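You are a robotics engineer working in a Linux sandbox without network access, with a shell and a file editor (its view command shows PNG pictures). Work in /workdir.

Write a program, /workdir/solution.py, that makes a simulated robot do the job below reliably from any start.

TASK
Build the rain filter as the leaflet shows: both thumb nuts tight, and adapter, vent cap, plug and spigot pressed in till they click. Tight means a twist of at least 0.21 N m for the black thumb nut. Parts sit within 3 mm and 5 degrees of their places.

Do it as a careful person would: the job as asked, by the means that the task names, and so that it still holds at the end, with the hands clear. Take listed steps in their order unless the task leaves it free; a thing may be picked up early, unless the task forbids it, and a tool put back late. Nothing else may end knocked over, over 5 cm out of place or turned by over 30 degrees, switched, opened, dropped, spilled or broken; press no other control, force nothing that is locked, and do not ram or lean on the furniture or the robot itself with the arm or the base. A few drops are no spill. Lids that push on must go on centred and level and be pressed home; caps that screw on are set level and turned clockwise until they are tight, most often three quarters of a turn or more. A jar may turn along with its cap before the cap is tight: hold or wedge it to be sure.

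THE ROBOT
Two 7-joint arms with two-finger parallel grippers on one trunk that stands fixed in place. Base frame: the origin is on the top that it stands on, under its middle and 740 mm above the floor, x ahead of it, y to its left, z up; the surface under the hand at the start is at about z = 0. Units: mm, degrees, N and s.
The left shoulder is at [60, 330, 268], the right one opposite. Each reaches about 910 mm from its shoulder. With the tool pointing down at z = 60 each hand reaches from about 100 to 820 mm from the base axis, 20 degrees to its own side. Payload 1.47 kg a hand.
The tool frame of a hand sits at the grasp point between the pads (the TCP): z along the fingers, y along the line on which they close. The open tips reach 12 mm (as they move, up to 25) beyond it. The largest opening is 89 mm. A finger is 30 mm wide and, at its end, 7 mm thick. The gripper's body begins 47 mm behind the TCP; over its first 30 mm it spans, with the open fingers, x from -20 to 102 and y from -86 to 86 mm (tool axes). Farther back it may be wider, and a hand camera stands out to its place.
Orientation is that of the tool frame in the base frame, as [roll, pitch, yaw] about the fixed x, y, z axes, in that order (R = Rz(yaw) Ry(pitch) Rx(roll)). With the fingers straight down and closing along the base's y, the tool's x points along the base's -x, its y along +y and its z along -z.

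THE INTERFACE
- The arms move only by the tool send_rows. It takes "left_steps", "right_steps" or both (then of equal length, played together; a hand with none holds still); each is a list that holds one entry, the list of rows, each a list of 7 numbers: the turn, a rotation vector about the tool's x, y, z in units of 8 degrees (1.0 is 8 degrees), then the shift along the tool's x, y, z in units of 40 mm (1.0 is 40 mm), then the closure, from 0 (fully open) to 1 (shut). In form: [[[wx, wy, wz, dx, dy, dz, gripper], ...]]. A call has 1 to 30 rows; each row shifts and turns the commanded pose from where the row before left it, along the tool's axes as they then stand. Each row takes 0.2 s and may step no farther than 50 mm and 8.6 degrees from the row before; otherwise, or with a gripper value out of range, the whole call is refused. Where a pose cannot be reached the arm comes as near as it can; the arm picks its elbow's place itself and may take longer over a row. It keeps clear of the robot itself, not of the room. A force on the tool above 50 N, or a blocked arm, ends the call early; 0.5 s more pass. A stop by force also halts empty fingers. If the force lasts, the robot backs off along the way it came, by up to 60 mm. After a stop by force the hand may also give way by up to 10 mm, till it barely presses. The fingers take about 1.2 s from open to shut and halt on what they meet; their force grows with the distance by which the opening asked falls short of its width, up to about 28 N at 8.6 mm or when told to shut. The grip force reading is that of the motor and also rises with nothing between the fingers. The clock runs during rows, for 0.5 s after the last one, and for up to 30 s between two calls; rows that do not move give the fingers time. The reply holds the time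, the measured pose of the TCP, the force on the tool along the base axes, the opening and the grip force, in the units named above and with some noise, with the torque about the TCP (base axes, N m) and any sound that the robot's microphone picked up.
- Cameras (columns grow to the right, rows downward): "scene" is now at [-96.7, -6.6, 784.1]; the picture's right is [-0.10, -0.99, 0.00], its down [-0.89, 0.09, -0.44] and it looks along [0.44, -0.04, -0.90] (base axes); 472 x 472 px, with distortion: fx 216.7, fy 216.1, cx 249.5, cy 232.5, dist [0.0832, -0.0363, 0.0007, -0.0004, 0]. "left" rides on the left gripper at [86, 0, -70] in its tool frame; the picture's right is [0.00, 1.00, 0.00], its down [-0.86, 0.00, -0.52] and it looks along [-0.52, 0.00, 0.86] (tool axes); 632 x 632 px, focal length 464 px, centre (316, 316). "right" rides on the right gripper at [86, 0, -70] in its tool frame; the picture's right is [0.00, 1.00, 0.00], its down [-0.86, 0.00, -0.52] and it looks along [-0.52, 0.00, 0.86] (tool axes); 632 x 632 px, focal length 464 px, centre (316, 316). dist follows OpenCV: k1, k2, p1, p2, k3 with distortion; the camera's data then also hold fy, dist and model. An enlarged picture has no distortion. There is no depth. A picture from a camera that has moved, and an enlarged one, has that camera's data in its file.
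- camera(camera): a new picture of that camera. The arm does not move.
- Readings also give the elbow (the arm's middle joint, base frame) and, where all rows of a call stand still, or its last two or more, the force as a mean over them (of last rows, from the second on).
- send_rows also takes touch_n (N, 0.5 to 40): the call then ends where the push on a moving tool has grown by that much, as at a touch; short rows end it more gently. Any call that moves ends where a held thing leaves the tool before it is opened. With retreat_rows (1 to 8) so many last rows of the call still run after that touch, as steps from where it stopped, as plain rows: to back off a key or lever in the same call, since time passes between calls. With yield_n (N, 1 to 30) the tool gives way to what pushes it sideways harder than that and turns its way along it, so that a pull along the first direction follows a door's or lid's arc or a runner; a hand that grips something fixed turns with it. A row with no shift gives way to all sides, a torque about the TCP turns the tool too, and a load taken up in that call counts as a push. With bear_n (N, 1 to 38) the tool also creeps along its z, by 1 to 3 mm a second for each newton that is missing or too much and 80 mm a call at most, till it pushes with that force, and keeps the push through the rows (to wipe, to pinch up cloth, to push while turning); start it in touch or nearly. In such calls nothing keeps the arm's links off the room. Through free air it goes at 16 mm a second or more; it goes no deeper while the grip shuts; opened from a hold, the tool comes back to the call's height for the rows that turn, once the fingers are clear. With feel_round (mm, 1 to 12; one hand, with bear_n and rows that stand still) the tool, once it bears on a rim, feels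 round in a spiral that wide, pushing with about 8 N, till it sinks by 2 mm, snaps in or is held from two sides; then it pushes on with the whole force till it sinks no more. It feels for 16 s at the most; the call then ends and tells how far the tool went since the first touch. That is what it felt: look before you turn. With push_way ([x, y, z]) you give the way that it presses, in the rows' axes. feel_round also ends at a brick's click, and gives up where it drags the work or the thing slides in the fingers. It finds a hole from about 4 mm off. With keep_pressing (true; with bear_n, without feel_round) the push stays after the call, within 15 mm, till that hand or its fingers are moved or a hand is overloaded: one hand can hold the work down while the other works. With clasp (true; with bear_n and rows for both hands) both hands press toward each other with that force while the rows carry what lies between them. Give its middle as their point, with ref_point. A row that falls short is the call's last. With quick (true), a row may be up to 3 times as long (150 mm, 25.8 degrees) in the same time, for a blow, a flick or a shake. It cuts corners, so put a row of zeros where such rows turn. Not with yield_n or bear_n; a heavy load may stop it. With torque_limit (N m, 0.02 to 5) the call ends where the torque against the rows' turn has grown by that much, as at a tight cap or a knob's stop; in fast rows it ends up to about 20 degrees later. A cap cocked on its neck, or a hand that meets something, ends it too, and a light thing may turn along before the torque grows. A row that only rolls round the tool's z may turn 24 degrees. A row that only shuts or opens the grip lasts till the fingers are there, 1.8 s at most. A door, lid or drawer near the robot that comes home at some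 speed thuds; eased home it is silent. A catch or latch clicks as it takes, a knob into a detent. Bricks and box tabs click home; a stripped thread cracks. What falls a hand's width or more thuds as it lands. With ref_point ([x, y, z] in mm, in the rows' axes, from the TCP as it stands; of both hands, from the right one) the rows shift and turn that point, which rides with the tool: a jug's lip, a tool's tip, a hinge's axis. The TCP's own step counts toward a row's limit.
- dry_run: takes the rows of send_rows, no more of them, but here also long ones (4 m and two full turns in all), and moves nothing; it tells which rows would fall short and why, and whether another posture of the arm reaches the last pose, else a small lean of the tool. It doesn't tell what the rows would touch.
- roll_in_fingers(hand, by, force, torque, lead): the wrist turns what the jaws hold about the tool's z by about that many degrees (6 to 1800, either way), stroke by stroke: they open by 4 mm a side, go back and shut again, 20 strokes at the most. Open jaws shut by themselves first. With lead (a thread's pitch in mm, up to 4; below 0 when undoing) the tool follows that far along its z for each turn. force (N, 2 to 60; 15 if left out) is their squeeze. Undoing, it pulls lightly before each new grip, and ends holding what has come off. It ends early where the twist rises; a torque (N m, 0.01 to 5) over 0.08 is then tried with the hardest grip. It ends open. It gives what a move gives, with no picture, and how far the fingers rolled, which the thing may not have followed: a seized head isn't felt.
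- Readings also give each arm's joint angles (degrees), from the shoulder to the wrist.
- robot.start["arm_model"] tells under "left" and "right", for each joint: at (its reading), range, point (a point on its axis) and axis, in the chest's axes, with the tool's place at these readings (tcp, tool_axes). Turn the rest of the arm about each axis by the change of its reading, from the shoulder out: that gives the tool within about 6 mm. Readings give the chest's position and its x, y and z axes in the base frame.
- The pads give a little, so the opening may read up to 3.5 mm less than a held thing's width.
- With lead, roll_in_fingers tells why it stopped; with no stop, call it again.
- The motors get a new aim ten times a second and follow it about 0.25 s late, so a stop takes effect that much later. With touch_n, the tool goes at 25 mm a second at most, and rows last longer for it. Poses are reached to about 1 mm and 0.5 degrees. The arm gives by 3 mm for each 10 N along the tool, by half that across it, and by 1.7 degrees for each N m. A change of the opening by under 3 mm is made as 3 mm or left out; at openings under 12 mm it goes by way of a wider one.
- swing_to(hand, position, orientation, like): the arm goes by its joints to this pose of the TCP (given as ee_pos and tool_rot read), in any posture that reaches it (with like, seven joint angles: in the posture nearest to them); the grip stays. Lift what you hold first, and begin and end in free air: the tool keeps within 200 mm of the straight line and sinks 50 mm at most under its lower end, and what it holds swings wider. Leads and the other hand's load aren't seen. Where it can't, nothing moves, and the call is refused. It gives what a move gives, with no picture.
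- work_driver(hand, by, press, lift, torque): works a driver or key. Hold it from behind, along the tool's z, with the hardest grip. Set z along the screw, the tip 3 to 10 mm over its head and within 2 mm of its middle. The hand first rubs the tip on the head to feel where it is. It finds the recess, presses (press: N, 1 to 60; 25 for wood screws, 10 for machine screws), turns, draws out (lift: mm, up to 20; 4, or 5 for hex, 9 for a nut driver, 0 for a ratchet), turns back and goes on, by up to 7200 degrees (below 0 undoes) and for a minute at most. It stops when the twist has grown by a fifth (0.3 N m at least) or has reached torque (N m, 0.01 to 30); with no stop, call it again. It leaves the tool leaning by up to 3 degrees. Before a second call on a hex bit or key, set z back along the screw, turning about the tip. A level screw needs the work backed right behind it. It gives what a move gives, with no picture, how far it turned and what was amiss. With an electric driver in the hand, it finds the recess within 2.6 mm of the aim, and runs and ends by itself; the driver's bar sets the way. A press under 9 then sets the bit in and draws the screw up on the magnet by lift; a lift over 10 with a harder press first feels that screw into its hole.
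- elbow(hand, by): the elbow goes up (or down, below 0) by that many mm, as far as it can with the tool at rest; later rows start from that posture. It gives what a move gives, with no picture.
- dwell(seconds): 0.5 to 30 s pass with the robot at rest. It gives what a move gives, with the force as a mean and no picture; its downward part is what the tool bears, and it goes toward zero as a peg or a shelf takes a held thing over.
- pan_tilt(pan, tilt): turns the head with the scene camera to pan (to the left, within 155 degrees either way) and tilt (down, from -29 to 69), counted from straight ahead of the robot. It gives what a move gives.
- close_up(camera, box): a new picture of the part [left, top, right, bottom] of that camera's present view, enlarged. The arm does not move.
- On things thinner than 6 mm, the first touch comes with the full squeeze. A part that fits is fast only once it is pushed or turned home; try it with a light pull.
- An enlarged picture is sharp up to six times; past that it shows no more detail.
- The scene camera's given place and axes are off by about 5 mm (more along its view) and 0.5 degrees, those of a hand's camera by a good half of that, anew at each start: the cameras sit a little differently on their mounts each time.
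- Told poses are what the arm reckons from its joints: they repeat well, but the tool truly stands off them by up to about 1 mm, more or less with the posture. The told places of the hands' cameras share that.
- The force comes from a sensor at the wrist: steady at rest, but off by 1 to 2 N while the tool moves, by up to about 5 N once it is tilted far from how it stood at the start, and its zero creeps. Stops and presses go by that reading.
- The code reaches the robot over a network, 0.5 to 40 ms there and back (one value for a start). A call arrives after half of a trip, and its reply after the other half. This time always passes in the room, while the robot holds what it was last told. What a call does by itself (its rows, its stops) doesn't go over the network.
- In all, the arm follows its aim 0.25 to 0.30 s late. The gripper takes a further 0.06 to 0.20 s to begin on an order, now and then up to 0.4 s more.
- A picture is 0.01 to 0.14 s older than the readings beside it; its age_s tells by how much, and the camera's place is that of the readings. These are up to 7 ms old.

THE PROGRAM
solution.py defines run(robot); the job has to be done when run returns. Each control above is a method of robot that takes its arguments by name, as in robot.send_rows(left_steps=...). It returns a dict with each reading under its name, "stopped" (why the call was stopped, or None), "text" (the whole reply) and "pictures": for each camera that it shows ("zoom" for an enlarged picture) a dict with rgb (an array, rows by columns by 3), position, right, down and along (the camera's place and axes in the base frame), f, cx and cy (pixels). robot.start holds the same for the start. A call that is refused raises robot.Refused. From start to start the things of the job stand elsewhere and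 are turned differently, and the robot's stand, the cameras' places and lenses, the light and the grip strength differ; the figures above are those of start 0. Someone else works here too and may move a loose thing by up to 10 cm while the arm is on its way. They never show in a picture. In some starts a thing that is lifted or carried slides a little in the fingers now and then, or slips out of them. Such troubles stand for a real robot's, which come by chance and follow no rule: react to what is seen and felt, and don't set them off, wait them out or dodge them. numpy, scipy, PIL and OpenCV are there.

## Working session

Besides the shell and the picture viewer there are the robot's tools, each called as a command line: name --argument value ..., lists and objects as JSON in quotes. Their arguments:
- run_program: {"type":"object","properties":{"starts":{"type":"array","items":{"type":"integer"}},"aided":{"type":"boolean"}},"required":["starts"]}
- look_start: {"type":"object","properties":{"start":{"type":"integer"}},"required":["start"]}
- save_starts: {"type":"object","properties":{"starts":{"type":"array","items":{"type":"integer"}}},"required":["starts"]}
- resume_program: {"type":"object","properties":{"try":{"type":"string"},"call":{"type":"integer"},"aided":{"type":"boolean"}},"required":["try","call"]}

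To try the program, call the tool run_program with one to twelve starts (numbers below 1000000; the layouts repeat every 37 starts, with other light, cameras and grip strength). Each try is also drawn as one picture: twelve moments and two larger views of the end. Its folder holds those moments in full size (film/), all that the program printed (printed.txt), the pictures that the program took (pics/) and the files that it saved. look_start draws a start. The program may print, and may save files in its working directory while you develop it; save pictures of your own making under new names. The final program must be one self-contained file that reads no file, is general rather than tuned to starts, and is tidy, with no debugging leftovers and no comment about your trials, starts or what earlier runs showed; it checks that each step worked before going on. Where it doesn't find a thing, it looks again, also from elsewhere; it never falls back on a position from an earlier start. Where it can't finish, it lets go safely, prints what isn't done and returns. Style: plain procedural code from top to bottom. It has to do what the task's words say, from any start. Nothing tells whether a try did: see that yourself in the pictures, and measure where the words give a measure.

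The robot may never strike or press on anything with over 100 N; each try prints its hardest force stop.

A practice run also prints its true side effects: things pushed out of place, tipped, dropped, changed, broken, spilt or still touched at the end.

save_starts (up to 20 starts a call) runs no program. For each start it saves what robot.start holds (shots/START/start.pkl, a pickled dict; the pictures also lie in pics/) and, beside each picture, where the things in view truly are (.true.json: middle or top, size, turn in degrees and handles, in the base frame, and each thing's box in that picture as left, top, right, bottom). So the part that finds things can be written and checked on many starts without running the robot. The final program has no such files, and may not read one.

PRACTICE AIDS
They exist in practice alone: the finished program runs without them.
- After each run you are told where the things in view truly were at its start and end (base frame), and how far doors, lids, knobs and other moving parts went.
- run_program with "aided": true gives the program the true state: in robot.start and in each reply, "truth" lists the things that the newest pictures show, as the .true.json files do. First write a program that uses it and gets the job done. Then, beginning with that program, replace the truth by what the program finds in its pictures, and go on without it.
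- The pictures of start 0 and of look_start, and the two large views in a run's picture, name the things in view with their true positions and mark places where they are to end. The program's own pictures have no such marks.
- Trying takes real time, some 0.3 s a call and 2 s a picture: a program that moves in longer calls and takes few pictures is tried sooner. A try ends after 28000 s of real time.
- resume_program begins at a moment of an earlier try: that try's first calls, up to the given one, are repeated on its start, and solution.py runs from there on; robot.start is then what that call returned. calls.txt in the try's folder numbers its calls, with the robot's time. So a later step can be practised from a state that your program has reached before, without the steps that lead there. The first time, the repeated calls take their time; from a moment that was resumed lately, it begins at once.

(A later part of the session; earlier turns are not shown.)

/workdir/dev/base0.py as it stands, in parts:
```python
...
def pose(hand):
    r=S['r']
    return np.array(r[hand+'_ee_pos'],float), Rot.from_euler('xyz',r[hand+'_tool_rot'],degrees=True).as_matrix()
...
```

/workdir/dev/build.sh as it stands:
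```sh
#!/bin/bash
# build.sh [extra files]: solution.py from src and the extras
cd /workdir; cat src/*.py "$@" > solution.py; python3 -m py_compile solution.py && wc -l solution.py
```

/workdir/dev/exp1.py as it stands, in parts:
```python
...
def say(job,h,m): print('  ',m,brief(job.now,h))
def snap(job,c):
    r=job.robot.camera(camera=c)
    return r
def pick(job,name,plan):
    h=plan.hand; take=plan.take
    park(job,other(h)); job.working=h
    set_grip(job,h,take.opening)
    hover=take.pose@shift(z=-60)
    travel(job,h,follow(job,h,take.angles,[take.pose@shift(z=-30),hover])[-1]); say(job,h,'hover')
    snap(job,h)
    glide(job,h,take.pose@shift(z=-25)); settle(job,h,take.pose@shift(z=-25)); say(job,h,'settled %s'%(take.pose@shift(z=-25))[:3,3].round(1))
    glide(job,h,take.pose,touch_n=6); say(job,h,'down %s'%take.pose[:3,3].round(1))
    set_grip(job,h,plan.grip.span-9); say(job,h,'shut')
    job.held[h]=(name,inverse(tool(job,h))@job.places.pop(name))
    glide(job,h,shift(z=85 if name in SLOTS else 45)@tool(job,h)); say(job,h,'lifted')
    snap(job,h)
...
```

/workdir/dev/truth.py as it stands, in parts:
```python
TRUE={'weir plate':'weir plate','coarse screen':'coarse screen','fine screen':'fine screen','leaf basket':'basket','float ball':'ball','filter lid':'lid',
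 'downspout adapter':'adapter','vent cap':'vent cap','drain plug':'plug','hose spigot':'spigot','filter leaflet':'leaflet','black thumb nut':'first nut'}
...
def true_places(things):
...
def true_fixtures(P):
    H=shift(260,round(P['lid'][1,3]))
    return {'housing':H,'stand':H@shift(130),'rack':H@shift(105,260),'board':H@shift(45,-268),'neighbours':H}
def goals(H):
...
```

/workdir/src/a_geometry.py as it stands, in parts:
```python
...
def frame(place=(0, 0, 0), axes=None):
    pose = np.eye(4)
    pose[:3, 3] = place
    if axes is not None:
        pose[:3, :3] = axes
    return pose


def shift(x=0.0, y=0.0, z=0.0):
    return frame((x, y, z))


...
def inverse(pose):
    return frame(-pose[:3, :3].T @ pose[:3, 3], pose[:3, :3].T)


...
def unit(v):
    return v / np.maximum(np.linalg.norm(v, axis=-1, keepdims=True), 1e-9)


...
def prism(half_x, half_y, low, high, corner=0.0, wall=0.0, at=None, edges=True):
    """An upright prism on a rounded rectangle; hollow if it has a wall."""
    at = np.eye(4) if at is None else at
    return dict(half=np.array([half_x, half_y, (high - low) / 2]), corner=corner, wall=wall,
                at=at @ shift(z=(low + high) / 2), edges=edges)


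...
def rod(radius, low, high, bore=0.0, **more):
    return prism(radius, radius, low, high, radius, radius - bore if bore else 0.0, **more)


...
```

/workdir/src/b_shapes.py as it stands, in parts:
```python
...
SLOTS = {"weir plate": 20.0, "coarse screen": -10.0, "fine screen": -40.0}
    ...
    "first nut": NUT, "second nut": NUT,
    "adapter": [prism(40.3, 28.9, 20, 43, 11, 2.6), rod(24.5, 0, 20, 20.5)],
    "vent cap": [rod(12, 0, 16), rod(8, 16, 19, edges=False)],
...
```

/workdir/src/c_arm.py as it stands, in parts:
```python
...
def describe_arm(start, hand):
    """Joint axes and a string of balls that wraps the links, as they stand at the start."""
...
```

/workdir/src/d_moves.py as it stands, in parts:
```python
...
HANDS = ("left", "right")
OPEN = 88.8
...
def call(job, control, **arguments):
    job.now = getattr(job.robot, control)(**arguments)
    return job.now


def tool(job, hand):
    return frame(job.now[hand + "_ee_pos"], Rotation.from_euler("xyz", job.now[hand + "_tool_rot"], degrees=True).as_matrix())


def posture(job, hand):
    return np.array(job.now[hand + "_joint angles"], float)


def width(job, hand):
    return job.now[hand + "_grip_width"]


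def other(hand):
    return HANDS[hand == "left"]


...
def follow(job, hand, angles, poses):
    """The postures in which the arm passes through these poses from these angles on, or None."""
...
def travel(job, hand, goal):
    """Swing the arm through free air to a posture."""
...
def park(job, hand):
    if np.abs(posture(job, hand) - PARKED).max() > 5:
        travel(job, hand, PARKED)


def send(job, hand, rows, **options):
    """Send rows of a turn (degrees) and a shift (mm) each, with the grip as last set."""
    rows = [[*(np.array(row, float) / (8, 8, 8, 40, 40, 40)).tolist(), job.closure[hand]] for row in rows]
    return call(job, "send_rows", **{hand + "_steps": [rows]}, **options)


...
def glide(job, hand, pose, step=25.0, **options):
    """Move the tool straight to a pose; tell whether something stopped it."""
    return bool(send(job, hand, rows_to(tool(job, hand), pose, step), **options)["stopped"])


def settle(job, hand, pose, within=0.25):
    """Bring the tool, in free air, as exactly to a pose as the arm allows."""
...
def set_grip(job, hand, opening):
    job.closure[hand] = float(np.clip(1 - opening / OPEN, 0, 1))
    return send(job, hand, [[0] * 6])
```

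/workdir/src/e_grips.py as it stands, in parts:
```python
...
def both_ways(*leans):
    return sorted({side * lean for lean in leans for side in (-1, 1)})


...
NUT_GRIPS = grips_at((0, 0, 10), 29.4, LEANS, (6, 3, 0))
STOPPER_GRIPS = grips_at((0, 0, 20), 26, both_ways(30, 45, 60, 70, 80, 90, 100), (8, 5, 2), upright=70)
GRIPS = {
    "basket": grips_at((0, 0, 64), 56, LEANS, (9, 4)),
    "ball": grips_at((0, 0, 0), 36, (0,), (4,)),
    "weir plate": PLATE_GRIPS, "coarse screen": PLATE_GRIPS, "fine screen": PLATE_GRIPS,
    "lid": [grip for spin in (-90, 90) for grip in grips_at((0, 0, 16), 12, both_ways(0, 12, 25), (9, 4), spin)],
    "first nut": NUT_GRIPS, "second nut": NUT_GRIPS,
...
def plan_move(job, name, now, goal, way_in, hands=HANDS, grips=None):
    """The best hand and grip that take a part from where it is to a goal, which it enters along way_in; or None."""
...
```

View /workdir/v/a.png

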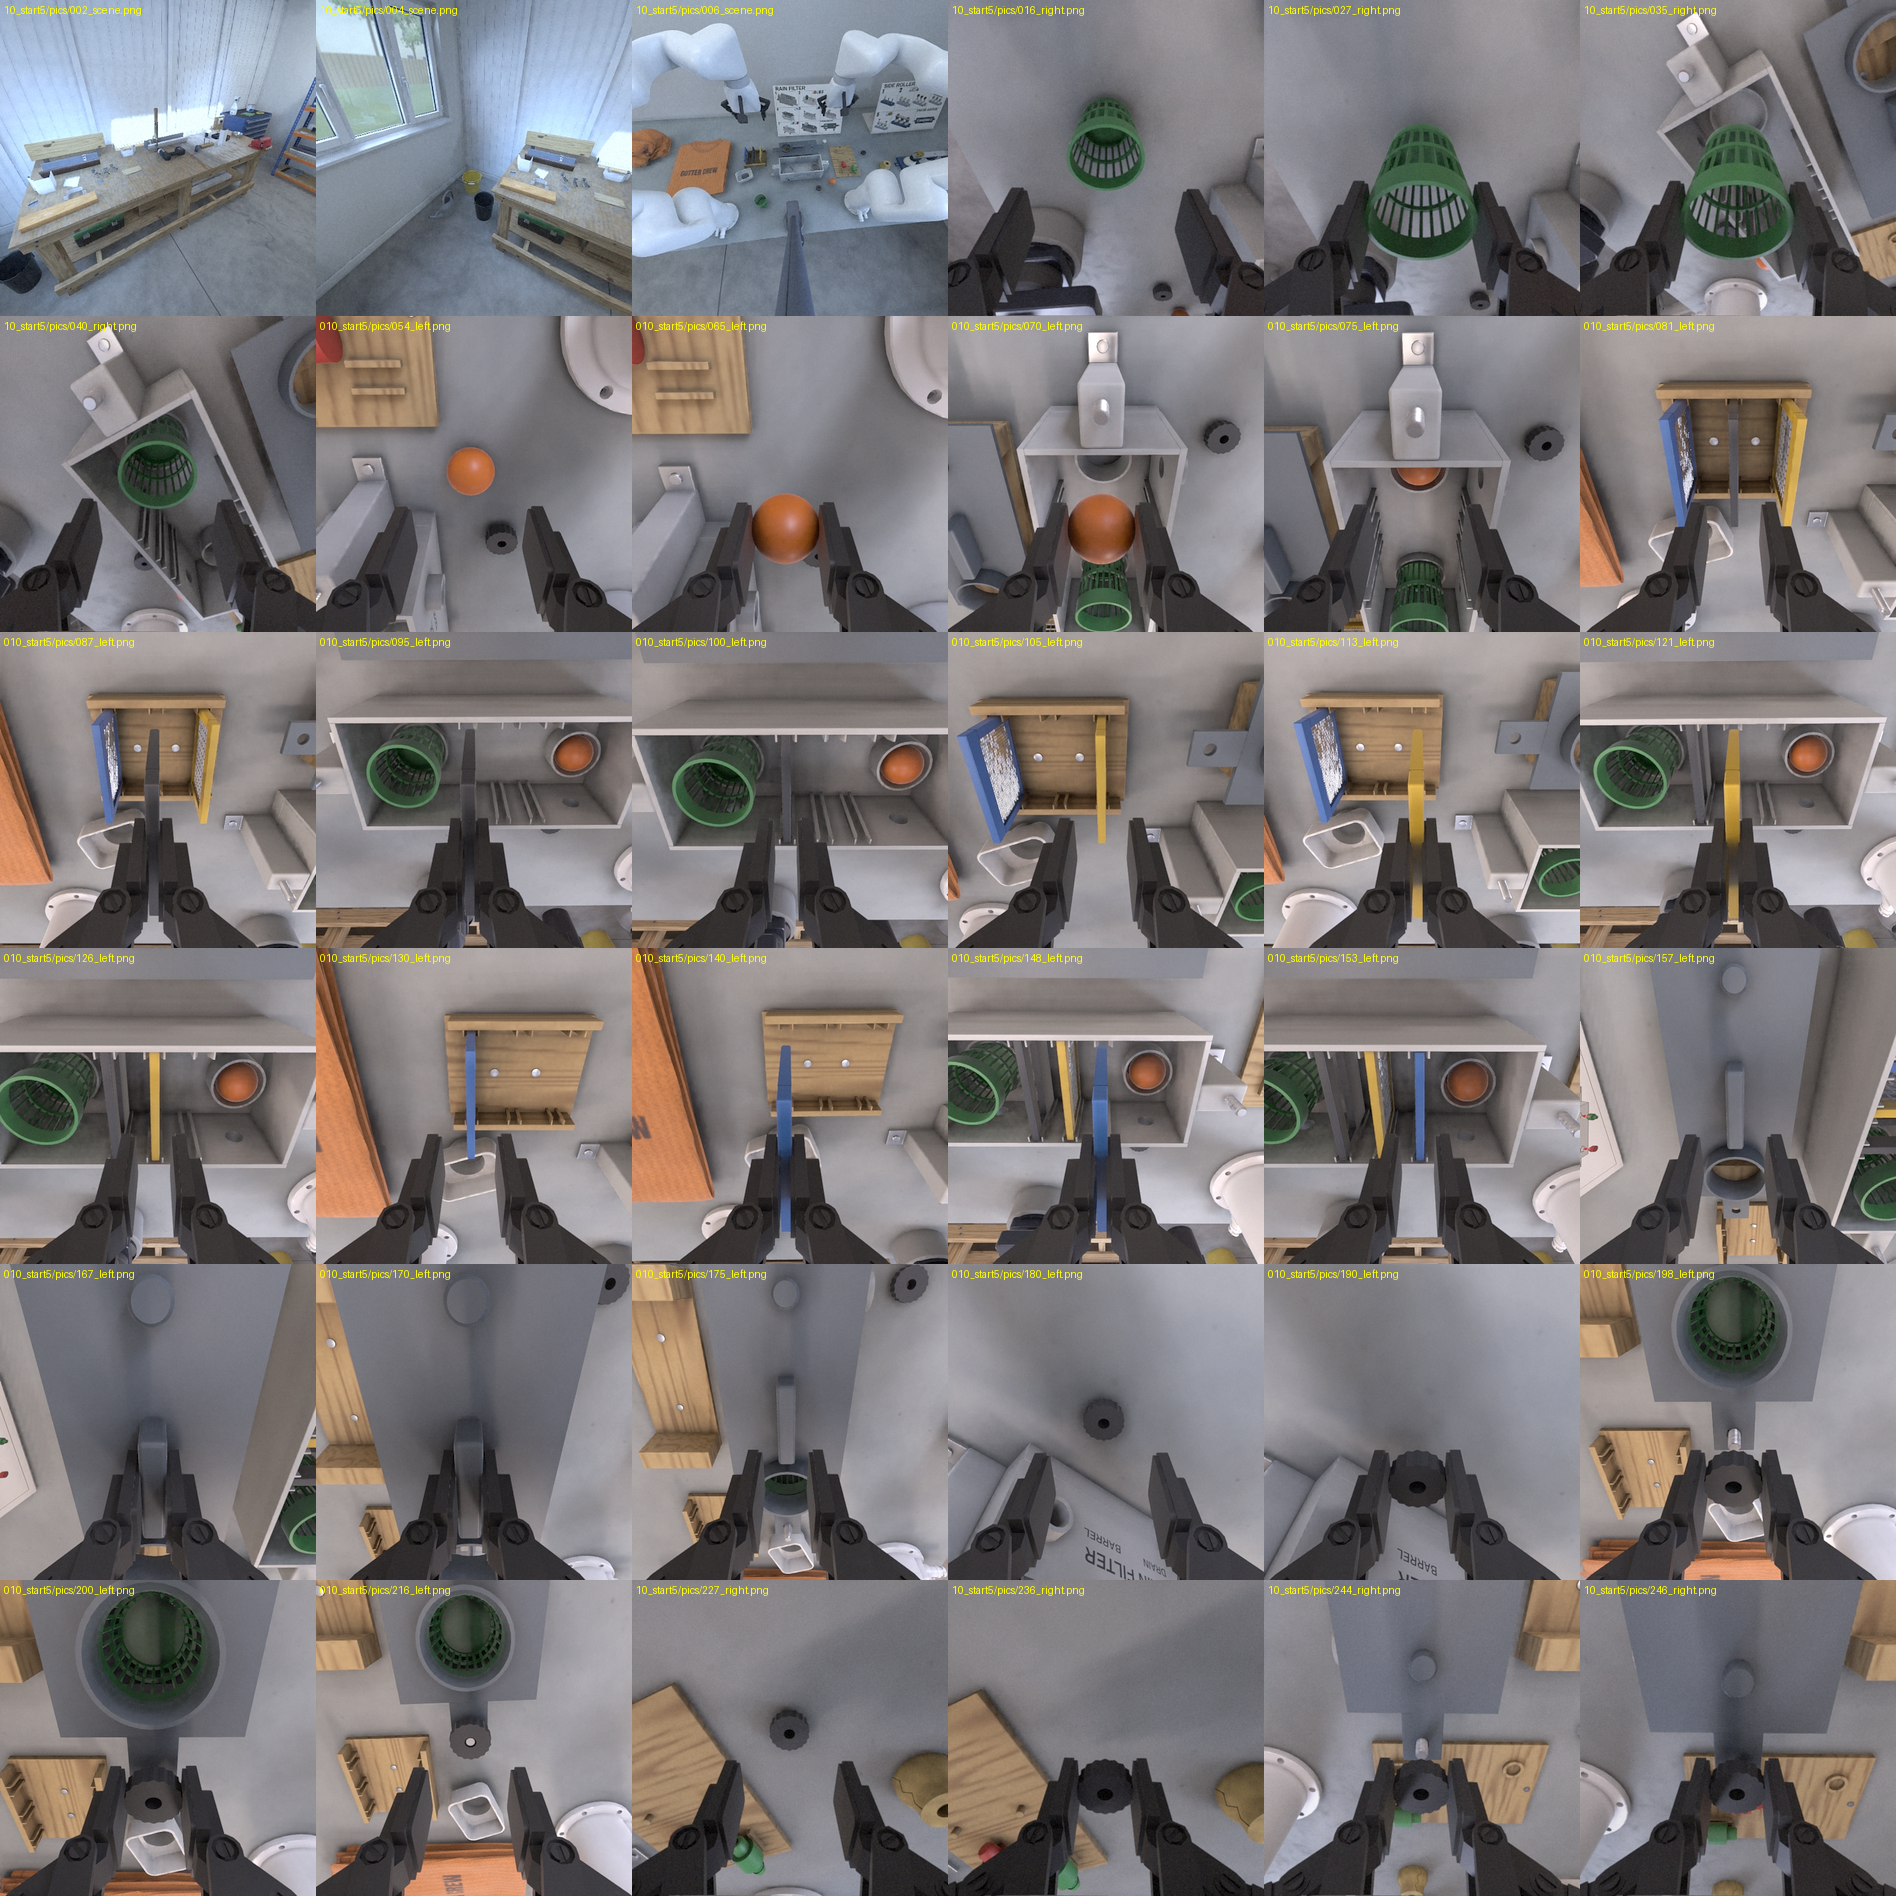

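View /workdir/v/b.png

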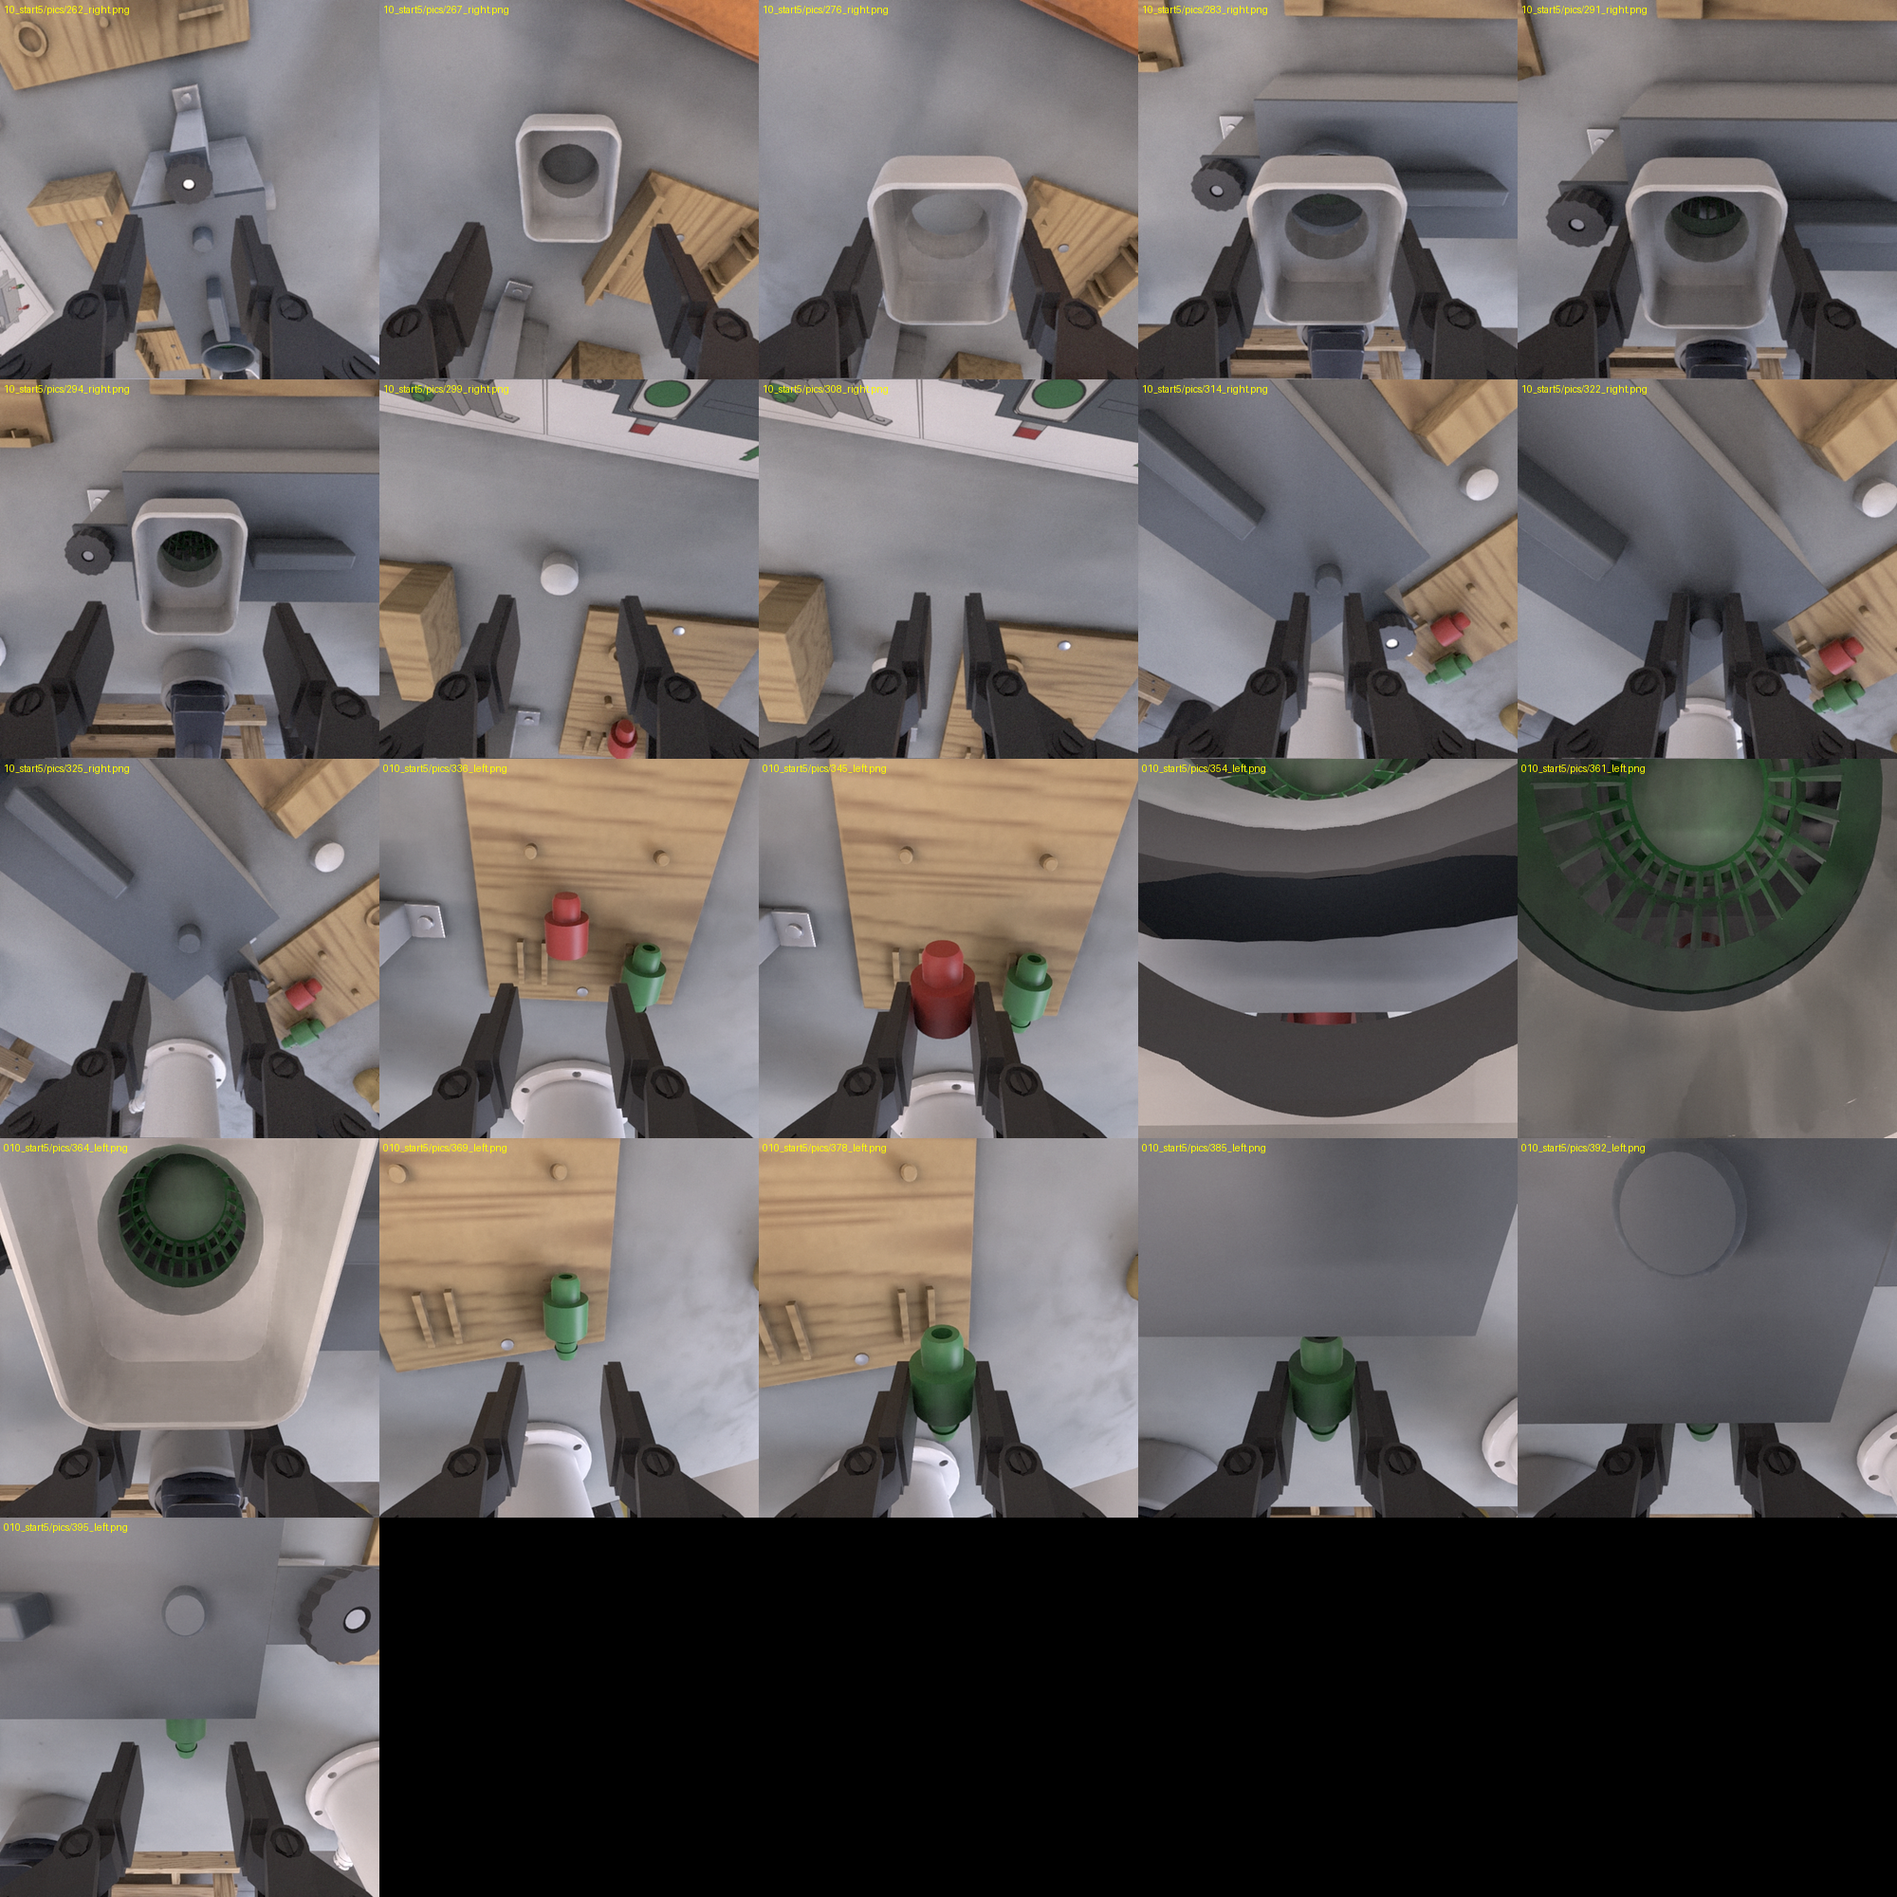

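```bash
cd /workdir; python3 - <<'E'
s=open('src/b_shapes.py').read()
s=s.replace('''"adapter": [prism(40.3, 28.9, 20, 43, 11, 2.6), rod(24.5, 0, 20, 20.5)],''','''"adapter": [prism(40.3, 28.9, 20, 43, 11, 2.6), rod(24.5, 0, 20, 20.5), prism(40, 28.6, 20, 23, 11, 8, edges=False)],''')
open('src/b_shapes.py','w').write(s)
s=open('src/e_grips.py').read()
s=s.replace('''both_ways(30, 45, 60, 70, 80, 90, 100), (8, 5, 2), upright=70)''','''(45, 60, 70, 80, 90, 100, -70, -60, -45), (8, 5, 2), upright=80)''')
open('src/e_grips.py','w').write(s)
s=open('dev/exp1.py').read()
s=s[:s.index('def pick')].replace("'head',","'head','left joints','right joints',")
s+='''
def relocate(job,name,r):
    c=[true_places([t])[TRUE[t['name']]] for t in r.get('truth',[]) if TRUE.get(t['name'])==name.replace('second','first')]
    if c: job.places[name]=min(c,key=lambda p:np.linalg.norm(p[:3,3]-job.places[name][:3,3]))
def pick(job,name,goal,way):
  for attempt in range(3):
    plan=plan_move(job,name,job.places[name],goal,way,grips=[g for g in GRIPS[name] if g.lean==0] if 'nut' in name else None)
    h=plan.hand; take=plan.take
    print(name,h,plan.grip.lean,plan.take.opening,plan.put.opening,plan.take.angles.round(),plan.put.angles.round())
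    park(job,other(h)); job.working=h
    set_grip(job,h,take.opening)
    hover=take.pose@shift(z=-60)
    travel(job,h,follow(job,h,take.angles,[take.pose@shift(z=-30),hover])[-1])
    glide(job,h,take.pose@shift(z=-25)); settle(job,h,take.pose@shift(z=-25))
    glide(job,h,take.pose,touch_n=6)
    set_grip(job,h,plan.grip.span-9); say(job,h,'shut')
    if abs(width(job,h)-plan.grip.span)<3: break
    set_grip(job,h,take.opening); glide(job,h,shift(z=150)@tool(job,h)); relocate(job,name,snap(job,'scene')); relocate(job,name,snap(job,h))
  job.held[h]=(name,inverse(tool(job,h))@job.places.pop(name))
  glide(job,h,shift(z=85 if name in SLOTS else 45)@tool(job,h))
  snap(job,h)
  return plan
def bring(job,name,plan,way):
    h=plan.hand; put=plan.put
    travel(job,h,follow(job,h,put.angles,[frame(-way*k)@put.pose for k in(.5,1)])[-1])
    settle(job,h,frame(-way)@put.pose); say(job,h,'above')
    snap(job,h)
def leave(job,name,plan,goal):
    h=plan.hand
    set_grip(job,h,plan.put.opening); say(job,h,'open')
    job.held.pop(h,None); job.places[name]=goal
    glide(job,h,tool(job,h)@shift(z=-60)); say(job,h,'back')
    r=snap(job,h)
    print('   truth',[(t['centre'],t['yaw'],t['tilt'],t['foot_top_z']) for t in r.get('truth',[]) if TRUE.get(t['name'])==name.replace('second','first')],'goal',goal[:3,3])
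def raw(job,h,rows,**o):
    return call(job,'send_rows',**{h+'_steps':[[[*(np.array(r[:6],float)/(8,8,8,40,40,40)).tolist(),float(r[6])] for r in rows]]},**o)
def run(robot):
    st=robot.start
    P=true_places(st['truth']); P.update(true_fixtures(P))
    job=SimpleNamespace(robot=robot,now=st,arms={h:describe_arm(st,h) for h in HANDS},places=P,held={},working='right',closure={'left':0.,'right':0.})
    G=goals(P['housing'])
    for name in('lid','first nut','adapter','vent cap','plug','spigot'):
        goal,way=G[name]
        plan=pick(job,name,goal,way); h=plan.hand; bring(job,name,plan,way); T=plan.put.pose; d=unit(way)
        zero=np.array(job.now[h+'_force'])
        glide(job,h,frame(d*2)@T,touch_n=5); say(job,h,'in %s'%T[:3,3].round(1))
        if 'nut' in name:
            sign=np.sign(job.arms[h]['axis'][6]@job.arms[h]['tool'][:3,2]); print('sign',sign)
            shut,loose=1-20/OPEN,1-38/OPEN; gone=0
            while gone<1950:
                a=min(115-sign*posture(job,h)[6],1951-gone); n=int(np.ceil(a/23.9)); b=sign*posture(job,h)[6]+a+115; m=int(np.ceil(b/23.9))
                raw(job,h,[[0]*6+[shut]]+[[0,0,a/n,0,0,a/n/360*1.25,shut]]*n+[[0]*6+[shut]]+[[0]*6+[loose]]+[[0,0,-b/m,0,0,0,loose]]*m,torque_limit=0.15); gone+=a; say(job,h,'stroke %d'%gone)
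                if job.now['stopped']: break
            job.closure[h]=shut; send(job,h,[[0]*6]); say(job,h,'grip')
            send(job,h,[[0,0,7.5,0,0,0.026]]*30,torque_limit=0.08); say(job,h,'slow')
            for k in range(14):
                send(job,h,[[0,0,2 if k<8 else 5,0,0,0]]+[[0]*6]*2); say(job,h,'tight')
        if name in('adapter','vent cap','plug','spigot'):
            if P['housing'][1,3]<0:
                for f in(12,22,30,38):
                    send(job,h,[[0]*6]*8,bear_n=f,push_way=(tool(job,h)[:3,:3].T@d).round(3).tolist()); say(job,h,'bear %d'%f)
                    if 'heard' in job.now['text']: print(job.now.keys()); break
            else:
                pushed=np.zeros(3); done=False
                for k in range(20):
                    load=np.array(job.now[h+'_force'])-zero; along=-load@d; side=load+along*d
                    if along>44 or done: break
                    done='heard' in job.now['text']
                    step=d*min(4,(47-along)/2.5)+side/4; pushed+=step
                    send(job,h,[[0,0,0,*(tool(job,h)[:3,:3].T@step/2)]]*2); say(job,h,'push %s'%pushed.round(1))
                send(job,h,[[0,0,0,*(tool(job,h)[:3,:3].T@-pushed/4)]]*4); say(job,h,'unwound')
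            send(job,h,[[0,0,0,*(tool(job,h)[:3,:3].T@-d)]]*3); say(job,h,'pull')
            send(job,h,[[0,0,0,*(tool(job,h)[:3,:3].T@d)]]*3)
            snap(job,h)
        leave(job,name,plan,goal)
'''
open('dev/exp2.py','w').write(s)
E
dev/build.sh dev/truth.py dev/exp2.py
```

```text
769 solution.py
```

run_program --starts '[9,22,30,23]' --aided true

```text
start 9: the program crashed; ended at 243 s after 148 calls; force stops 0; side effects: none; picture: runs/011_start9/film.png
truly, at the start (base frame, mm): weir plate middle [365.0, 300.0, 44.0], turned -90.0 degrees; coarse screen middle [365.0, 258.0, 44.0], turned -90.0 degrees; fine screen middle [365.0, 342.0, 44.0], turned -90.0 degrees; leaf basket middle [152.0, 151.0, 36.0], turned -57.0 degrees; float ball middle [170.0, 50.0, 18.0], turned 65.0 degrees; filter lid middle [390.0, 40.0, 64.0], turned -90.0 degrees; black thumb nut middle [356.0, -349.0, 8.0], turned 82.0 degrees; black thumb nut middle [438.0, -321.0, 8.0], turned 98.0 degrees; downspout adapter middle [479.0, 346.0, 22.0], turned -2.0 degrees; vent cap middle [346.0, -92.0, 10.0], turned 62.0 degrees; drain plug middle [297.0, -215.0, 21.0], turned -73.0 degrees; hose spigot middle [233.0, -264.0, 25.0], turned -90.0 degrees; filter leaflet middle [593.0, 38.0, 133.0], turned -96.0 degrees; cracked roller middle [245.0, -450.0, 20.0], turned -90.0 degrees
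truly, at the end (base frame, mm): weir plate middle [365.0, 300.0, 44.0], turned -90.0 degrees; coarse screen middle [365.0, 258.0, 44.0], turned -90.0 degrees; fine screen middle [365.0, 342.0, 44.0], turned -90.0 degrees; leaf basket middle [152.0, 151.0, 36.0], turned -57.0 degrees; float ball middle [170.0, 50.0, 18.0], turned 65.0 degrees; filter lid middle [260.0, 40.0, 109.0], turned -90.0 degrees; black thumb nut middle [260.0, 178.0, 108.0], turned 167.0 degrees; black thumb nut middle [438.0, -321.0, 8.0], turned 98.0 degrees; downspout adapter middle [260.0, 112.0, 124.0], turned -90.0 degrees; vent cap middle [260.0, -42.0, 110.0], turned 75.0 degrees; drain plug middle [297.0, -215.0, 21.0], turned -73.0 degrees; hose spigot middle [233.0, -264.0, 25.0], turned -90.0 degrees; filter leaflet middle [593.0, 38.0, 133.0], turned -96.0 degrees; cracked roller middle [245.0, -450.0, 20.0], turned -90.0 degrees
3, 1, 51, 1] stop=None 
   in [260.  -42.  125.9] t=232.6 p=[260.4, -42.2, 131.0] rot=[180.0, -0.2, -60.1] F=[0.3, -0.2, 0.9] M=[0.05, 0.05, 0.0] w=23.7 g=27.3 q=[54, -1, 8, 136, 0, 45, 1] stop=stopped in row 2 (left hand): the force on the tool changed by as much as was asked; the commanded pose now lies on the row's line, as far along as the tool got stopped in row 2 (left hand): the force on the tool changed by as much as was asked; the commanded pose now lies on the row's line, as far along as the tool got
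   push [ 0. -0. -4.] t=233.6 p=[260.8, -42.6, 131.1] rot=[179.9, -0.3, -60.1] F=[-1.5, 0.9, 7.8] M=[0.12, 0.07, 0.0] w=23.7 g=27.2 q=[54, -1, 8, 136, 0, 45, 1] stop=None 
   push [-0.4  0.2 -8. ] t=234.6 p=[260.8, -42.6, 130.9] rot=[180.0, -0.3, -60.1] F=[-2.5, 5.1, 15.7] M=[0.2, 0.09, 0.0] w=23.7 g=27.2 q=[54, -1, 8, 136, 0, 45, 2] stop=None 
   push [ -1.    1.5 -12. ] t=235.5 p=[260.4, -42.5, 129.7] rot=[-180.0, -0.6, -60.0] F=[-2.7, 6.8, 21.6] M=[0.19, 0.07, -0.01] w=23.7 g=27.6 q=[54, -1, 8, 136, 0, 45, 2] stop=None heard: snap
   push [ -1.7   3.2 -16. ] t=236.5 p=[260.8, -42.7, 128.8] rot=[180.0, -1.0, -60.1] F=[-3.1, 3.7, 25.6] M=[0.12, 0.07, 0.0] w=23.7 g=26.9 q=[54, -1, 8, 136, 0, 44, 1] stop=None 
   unwound t=237.9 p=[260.9, -42.8, 128.9] rot=[179.9, -0.5, -60.1] F=[1.3, -4.6, -4.5] M=[-0.15, -0.07, 0.01] w=23.7 g=28.0 q=[54, -1, 8, 136, 0, 45, 1] stop=None 
   pull t=239.1 p=[260.9, -42.7, 129.0] rot=[179.9, -0.5, -60.1] F=[3.1, -7.9, -11.1] M=[-0.19, -0.09, 0.0] w=23.7 g=27.1 q=[54, -1, 8, 136, 0, 45, 1] stop=None 
   open t=241.9 p=[260.9, -42.8, 128.8] rot=[179.9, -0.5, -60.1] F=[0.1, -0.2, 0.0] M=[0.04, 0.01, 0.0] w=35.5 g=0.1 q=[54, -1, 8, 136, 0, 45, 1] stop=None 
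   back t=243.1 p=[260.0, -42.2, 191.7] rot=[-179.8, -0.1, -60.1] F=[0.1, -0.2, 0.0] M=[0.03, 0.02, -0.01] w=35.5 g=0.0 q=[53, -7, 8, 130, 1, 56, 1] stop=None 
   truth [([260.0, -42.0, 110.0], 75.0, 0, [101.0, 120.0])] goal [260. -42.  97.]
Traceback (most recent call last):
  File "solution.py", line 738, in run
    plan=pick(job,name,goal,way); h=plan.hand; bring(job,name,plan,way); T=plan.put.pose; d=unit(way)
  File "solution.py", line 702, in pick
    h=plan.hand; take=plan.take
      ^^^^^^^^^
AttributeError: 'NoneType' object has no attribute 'hand'

start 22: the program ran to its end; ended at 306 s after 213 calls; force stops 0; side effects: none; picture: runs/011_start22/film.png
truly, at the start (base frame, mm): weir plate middle [365.0, 300.0, 44.0], turned -90.0 degrees; coarse screen middle [365.0, 258.0, 44.0], turned -90.0 degrees; fine screen middle [365.0, 342.0, 44.0], turned -90.0 degrees; leaf basket middle [99.0, 147.0, 36.0], turned 101.0 degrees; float ball middle [244.0, -339.0, 18.0], turned -122.0 degrees; filter lid middle [390.0, 40.0, 64.0], turned -90.0 degrees; black thumb nut middle [148.0, -11.0, 8.0], turned -21.0 degrees; black thumb nut middle [74.0, -141.0, 8.0], turned -6.0 degrees; downspout adapter middle [477.0, 248.0, 22.0], turned -114.0 degrees; vent cap middle [161.0, -128.0, 10.0], turned 154.0 degrees; drain plug middle [245.0, -216.0, 21.0], turned -95.0 degrees; hose spigot middle [340.0, -171.0, 21.0], turned 59.0 degrees; filter leaflet middle [644.0, 40.0, 133.0], turned -90.0 degrees; folded crew t-shirt middle [358.0, 588.0, 29.0], turned -89.0 degrees
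truly, at the end (base frame, mm): coarse screen middle [365.0, 258.0, 44.0], turned -90.0 degrees; leaf basket middle [99.0, 147.0, 36.0], turned 101.0 degrees; float ball middle [244.0, -339.0, 18.0], turned -122.0 degrees; filter lid middle [260.0, 40.0, 109.0], turned -90.0 degrees; black thumb nut middle [260.0, 178.0, 108.0], turned -74.0 degrees; black thumb nut middle [74.0, -141.0, 8.0], turned -6.0 degrees; downspout adapter middle [261.0, 112.0, 124.0], turned -90.0 degrees; vent cap middle [260.0, -42.0, 110.0], turned 165.0 degrees; drain plug middle [194.0, 112.0, 42.0], turned -90.0 degrees; hose spigot middle [154.0, -84.0, 13.0], turned 30.0 degrees; cracked roller middle [245.0, -450.0, 20.0], turned -90.0 degrees
 -89.]
   shut t=282.9 p=[347.4, -175.5, 38.3] rot=[-180.0, 9.9, -31.0] F=[-0.4, -0.7, 0.8] M=[0.11, -0.05, -0.01] w=25.3 g=27.5 q=[57, 41, 2, 89, 4, 59, 26] stop=None 
   above t=291.1 p=[151.1, -42.1, 76.4] rot=[179.8, 10.0, 179.9] F=[-0.2, -0.7, 0.2] M=[0.12, -0.03, 0.04] w=25.3 g=27.8 q=[77, -1, 3, 147, -18, 34, -85] stop=None 
   in [176.1 -42.   76.6] t=292.8 p=[178.5, -42.2, 76.9] rot=[179.8, 10.0, -180.0] F=[-0.3, -0.7, 0.0] M=[0.12, -0.03, 0.03] w=25.3 g=27.4 q=[74, 0, 1, 146, -18, 33, -89] stop=None 
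   push [ 4.  0. -0.] t=293.8 p=[180.7, -42.1, 77.1] rot=[179.7, 9.9, 179.8] F=[-5.2, -0.2, 1.1] M=[0.16, 0.04, 0.09] w=25.3 g=27.1 q=[74, 0, 1, 146, -18, 33, -90] stop=None 
   push [8.  0.1 0.2] t=294.7 p=[180.7, -41.9, 77.0] rot=[180.0, 9.8, 179.7] F=[-13.1, -0.1, 1.5] M=[0.14, 0.18, 0.03] w=25.3 g=27.6 q=[74, 0, 1, 146, -18, 32, -90] stop=None 
   push [12.   0.3  0.5] t=295.7 p=[181.0, -41.8, 77.2] rot=[180.0, 9.3, 179.6] F=[-18.9, -0.8, 0.2] M=[0.06, 0.33, 0.12] w=25.3 g=27.8 q=[74, 0, 1, 146, -17, 32, -91] stop=None 
   push [16.   0.2  0.5] t=296.6 p=[181.0, -41.9, 77.2] rot=[179.9, 9.1, 179.5] F=[-27.5, 0.2, 1.6] M=[0.07, 0.41, 0.28] w=25.3 g=27.4 q=[74, 0, 1, 146, -16, 33, -92] stop=None 
   push [20.   0.5  0.8] t=297.6 p=[181.1, -41.9, 77.3] rot=[179.8, 8.9, 179.4] F=[-36.1, 1.6, 3.4] M=[0.02, 0.48, 0.4] w=25.3 g=27.3 q=[74, 0, 1, 146, -16, 33, -92] stop=None 
   push [24.   1.   1.6] t=298.5 p=[181.3, -41.6, 77.2] rot=[179.8, 8.6, 179.2] F=[-43.8, -0.7, 1.3] M=[0.01, 0.66, 0.48] w=25.3 g=27.9 q=[74, 0, 1, 146, -15, 33, -93] stop=None 
   push [25.4  1.   1.9] t=299.5 p=[181.3, -41.6, 77.2] rot=[179.8, 8.5, 179.2] F=[-46.0, -0.4, 1.7] M=[0.0, 0.68, 0.52] w=25.3 g=27.6 q=[74, 0, 1, 146, -15, 33, -93] stop=None 
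   unwound t=300.8 p=[178.6, -41.8, 76.9] rot=[-179.9, 10.1, -179.9] F=[-0.3, -0.9, 0.0] M=[0.14, -0.03, 0.03] w=25.3 g=27.5 q=[74, 0, 2, 147, -18, 32, -89] stop=None 
   pull t=302.0 p=[175.1, -41.7, 76.8] rot=[-179.9, 10.0, -179.9] F=[-0.2, -0.7, 0.1] M=[0.1, -0.02, 0.04] w=25.3 g=27.0 q=[74, -1, 2, 147, -18, 33, -89] stop=None 
   open t=304.3 p=[178.8, -42.0, 76.6] rot=[-179.9, 10.0, -179.8] F=[-0.3, -0.7, 0.2] M=[0.11, -0.03, 0.03] w=38.5 g=0.0 q=[74, 0, 2, 147, -18, 32, -89] stop=None 
   back t=305.5 p=[167.4, -41.6, 135.7] rot=[-179.9, 10.0, -179.9] F=[-0.3, -0.6, 0.1] M=[0.11, -0.03, 0.04] w=38.5 g=0.0 q=[75, -9, 3, 144, -14, 44, -92] stop=None 
   truth [([154.0, -84.0, 13.0], 30.0, 90, [0.0, 27.0])] goal [199. -42.  60.]

start 30: the program crashed; ended at 318 s after 215 calls; force stops 1, the hardest at 50 N; side effects: none; picture: runs/011_start30/film.png
truly, at the start (base frame, mm): weir plate middle [365.0, 200.0, 44.0], turned -90.0 degrees; coarse screen middle [365.0, 158.0, 44.0], turned -90.0 degrees; fine screen middle [365.0, 242.0, 44.0], turned -90.0 degrees; leaf basket middle [229.0, 135.0, 36.0], turned -117.0 degrees; float ball middle [141.0, -210.0, 18.0], turned -149.0 degrees; filter lid middle [390.0, -60.0, 64.0], turned -90.0 degrees; black thumb nut middle [441.0, -216.0, 8.0], turned -96.0 degrees; black thumb nut middle [347.0, -197.0, 8.0], turned -132.0 degrees; downspout adapter middle [93.0, 113.0, 22.0], turned -138.0 degrees; vent cap middle [565.0, -232.0, 10.0], turned 16.0 degrees; drain plug middle [256.0, -314.0, 21.0], turned -84.0 degrees; hose spigot middle [233.0, -364.0, 25.0], turned -90.0 degrees; filter leaflet middle [570.0, 45.0, 133.0], turned -93.0 degrees
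truly, at the end (base frame, mm): weir plate middle [365.0, 200.0, 44.0], turned -90.0 degrees; coarse screen middle [365.0, 158.0, 44.0], turned -90.0 degrees; fine screen middle [365.0, 242.0, 44.0], turned -90.0 degrees; leaf basket middle [229.0, 135.0, 36.0], turned -117.0 degrees; float ball middle [141.0, -210.0, 18.0], turned -149.0 degrees; filter lid middle [261.0, -61.0, 109.0], turned -90.0 degrees; black thumb nut middle [260.0, 78.0, 108.0], turned 166.0 degrees; downspout adapter middle [261.0, 11.0, 124.0], turned 90.0 degrees; drain plug middle [256.0, -314.0, 21.0], turned -84.0 degrees; hose spigot middle [233.0, -364.0, 25.0], turned -90.0 degrees; filter leaflet middle [570.0, 47.0, 133.0], turned -93.0 degrees
, -0.93] w=32.7 g=0.1 q=[71, 16, 3, 127, -12, 66, -102] stop=None stops so far: 1
   open t=312.8 p=[194.2, 2.8, 58.2] rot=[150.7, 0.5, 176.4] F=[-38.4, 4.7, 5.9] M=[-0.84, -0.61, -0.88] w=37.5 g=0.1 q=[71, 16, 3, 127, -12, 65, -102] stop=None stops so far: 1
   back t=314.2 p=[195.6, -9.4, 88.8] rot=[148.2, -1.9, 179.2] F=[1.6, 0.2, 0.5] M=[-0.07, 0.24, 0.16] w=38.1 g=0.1 q=[70, 17, 4, 120, -9, 75, -103] stop=stopped in row 3 (left hand): the force on the tool passed its limit at 50 N (the readings are from after the stop); the commanded pose is now the measured one stops so far: 2, the hardest at 50 N | stopped in row 3 (left hand): the force on the tool passed its limit at 50 N (the readings are from after the stop); the commanded pose is now the measured one
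   truth [([256.0, -314.0, 21.0], -84.0, 90, [8.0, 34.0])] goal [199.  12.  42.]
spigot left 90 33.0 38.0 [  75.   50.    1.   79.    5.   37. -108.] [  76.   16.   -0.  124.   -0.   40. -104.]
Traceback (most recent call last):
  File "solution.py", line 518, in travel
    reply = call(job, "swing_to", hand=hand, position=pose[:3, 3].tolist(), like=angles.tolist(),
  File "solution.py", line 391, in call
    job.now = getattr(job.robot, control)(**arguments)
              ~~~~~~~~~~~~~~~~~~~~~~~~~~~^^^^^^^^^^^^^
Refused: it found no way there; nothing moved

During handling of the above exception, another exception occurred:

Traceback (most recent call last):
  File "solution.py", line 738, in run
    plan=pick(job,name,goal,way); h=plan.hand; bring(job,name,plan,way); T=plan.put.pose; d=unit(way)
  File "solution.py", line 707, in pick
    travel(job,h,follow(job,h,take.angles,[take.pose@shift(z=-30),hover])[-1])
    ~~~~~~^^^^^^^^^^^^^^^^^^^^^^^^^^^^^^^^^^^^^^^^^^^^^^^^^^^^^^^^^^^^^^^^^^^^
  File "solution.py", line 521, in travel
    raise Trouble("the " + hand + " arm would not swing: " + str(refusal))
<run_path>.Trouble: the left arm would not swing: it found no way there; nothing moved

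start 23: the program crashed; ended at 266 s after 169 calls; force stops 0; side effects: none; picture: runs/011_start23/film.png
truly, at the start (base frame, mm): weir plate middle [365.0, 200.0, 44.0], turned -90.0 degrees; coarse screen middle [365.0, 158.0, 44.0], turned -90.0 degrees; fine screen middle [365.0, 242.0, 44.0], turned -90.0 degrees; leaf basket middle [158.0, 91.0, 36.0], turned -167.0 degrees; float ball middle [147.0, -181.0, 18.0], turned -39.0 degrees; filter lid middle [390.0, -60.0, 64.0], turned -90.0 degrees; black thumb nut middle [561.0, -355.0, 8.0], turned -106.0 degrees; black thumb nut middle [469.0, -226.0, 8.0], turned -102.0 degrees; downspout adapter middle [210.0, 267.0, 22.0], turned 83.0 degrees; vent cap middle [484.0, -154.0, 10.0], turned -180.0 degrees; drain plug middle [345.0, -313.0, 21.0], turned -118.0 degrees; hose spigot middle [277.0, -311.0, 21.0], turned -69.0 degrees; filter leaflet middle [622.0, -5.0, 133.0], turned -92.0 degrees
truly, at the end (base frame, mm): weir plate middle [365.0, 200.0, 44.0], turned -90.0 degrees; coarse screen middle [365.0, 158.0, 44.0], turned -90.0 degrees; fine screen middle [365.0, 242.0, 44.0], turned -90.0 degrees; leaf basket middle [158.0, 91.0, 36.0], turned -167.0 degrees; float ball middle [147.0, -181.0, 18.0], turned -39.0 degrees; filter lid middle [260.0, -61.0, 109.0], turned -90.0 degrees; black thumb nut middle [260.0, 78.0, 108.0], turned -31.0 degrees; downspout adapter middle [260.0, 11.0, 124.0], turned 90.0 degrees; drain plug middle [194.0, 12.0, 42.0], turned -90.0 degrees; hose spigot middle [277.0, -311.0, 21.0], turned -69.0 degrees; cracked roller middle [245.0, -550.0, 20.0], turned -90.0 degrees; filter leaflet middle [622.0, -5.0, 133.0], turned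 -92.0 degrees
 'left_elbow', 'right_ee_pos', 'right_tool_rot', 'right_force', 'right_mean force', 'right_ft_torque', 'right_grip_width', 'right_grasp_force', 'right_joint angles', 'right_elbow', "left joints allow a turn about the tool's z of", 'chest position', 'chest axes', 'head pan, tilt', 'heard', 'truth', 'pictures'])
   pull t=257.8 p=[174.1, 11.7, 64.1] rot=[179.9, 9.8, -180.0] F=[-6.2, 0.8, 1.4] M=[0.0, 0.19, 0.05] w=26.0 g=23.1 q=[71, -7, 3, 157, -19, 29, -90] stop=None 
   open t=260.5 p=[174.2, 11.7, 64.1] rot=[179.8, 9.7, 179.9] F=[0.2, 0.0, 0.0] M=[0.0, 0.03, 0.01] w=37.7 g=0.0 q=[71, -7, 3, 157, -19, 29, -90] stop=None 
   back t=261.6 p=[167.4, 12.2, 123.4] rot=[179.9, 10.2, 179.9] F=[0.4, 0.0, 0.0] M=[0.0, 0.07, 0.0] w=37.7 g=0.0 q=[73, -18, 3, 155, -14, 41, -94] stop=None 
   truth [([194.0, 12.0, 42.0], -90.0, 90, [29.0, 55.0])] goal [199.  12.  42.]
spigot left 80 48.0 38.0 [ 76.  55.  -2.  65. -10.  62. -79.] [ 80.  14.  -1. 126. -15.  39. -89.]
Traceback (most recent call last):
  File "solution.py", line 518, in travel
    reply = call(job, "swing_to", hand=hand, position=pose[:3, 3].tolist(), like=angles.tolist(),
  File "solution.py", line 391, in call
    job.now = getattr(job.robot, control)(**arguments)
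              ~~~~~~~~~~~~~~~~~~~~~~~~~~~^^^^^^^^^^^^^
Refused: it found no way there; nothing moved

During handling of the above exception, another exception occurred:

Traceback (most recent call last):
  File "solution.py", line 738, in run
    plan=pick(job,name,goal,way); h=plan.hand; bring(job,name,plan,way); T=plan.put.pose; d=unit(way)
  File "solution.py", line 707, in pick
    travel(job,h,follow(job,h,take.angles,[take.pose@shift(z=-30),hover])[-1])
    ~~~~~~^^^^^^^^^^^^^^^^^^^^^^^^^^^^^^^^^^^^^^^^^^^^^^^^^^^^^^^^^^^^^^^^^^^^
  File "solution.py", line 521, in travel
    raise Trouble("the " + hand + " arm would not swing: " + str(refusal))
<run_path>.Trouble: the left arm would not swing: it found no way there; nothing moved
```

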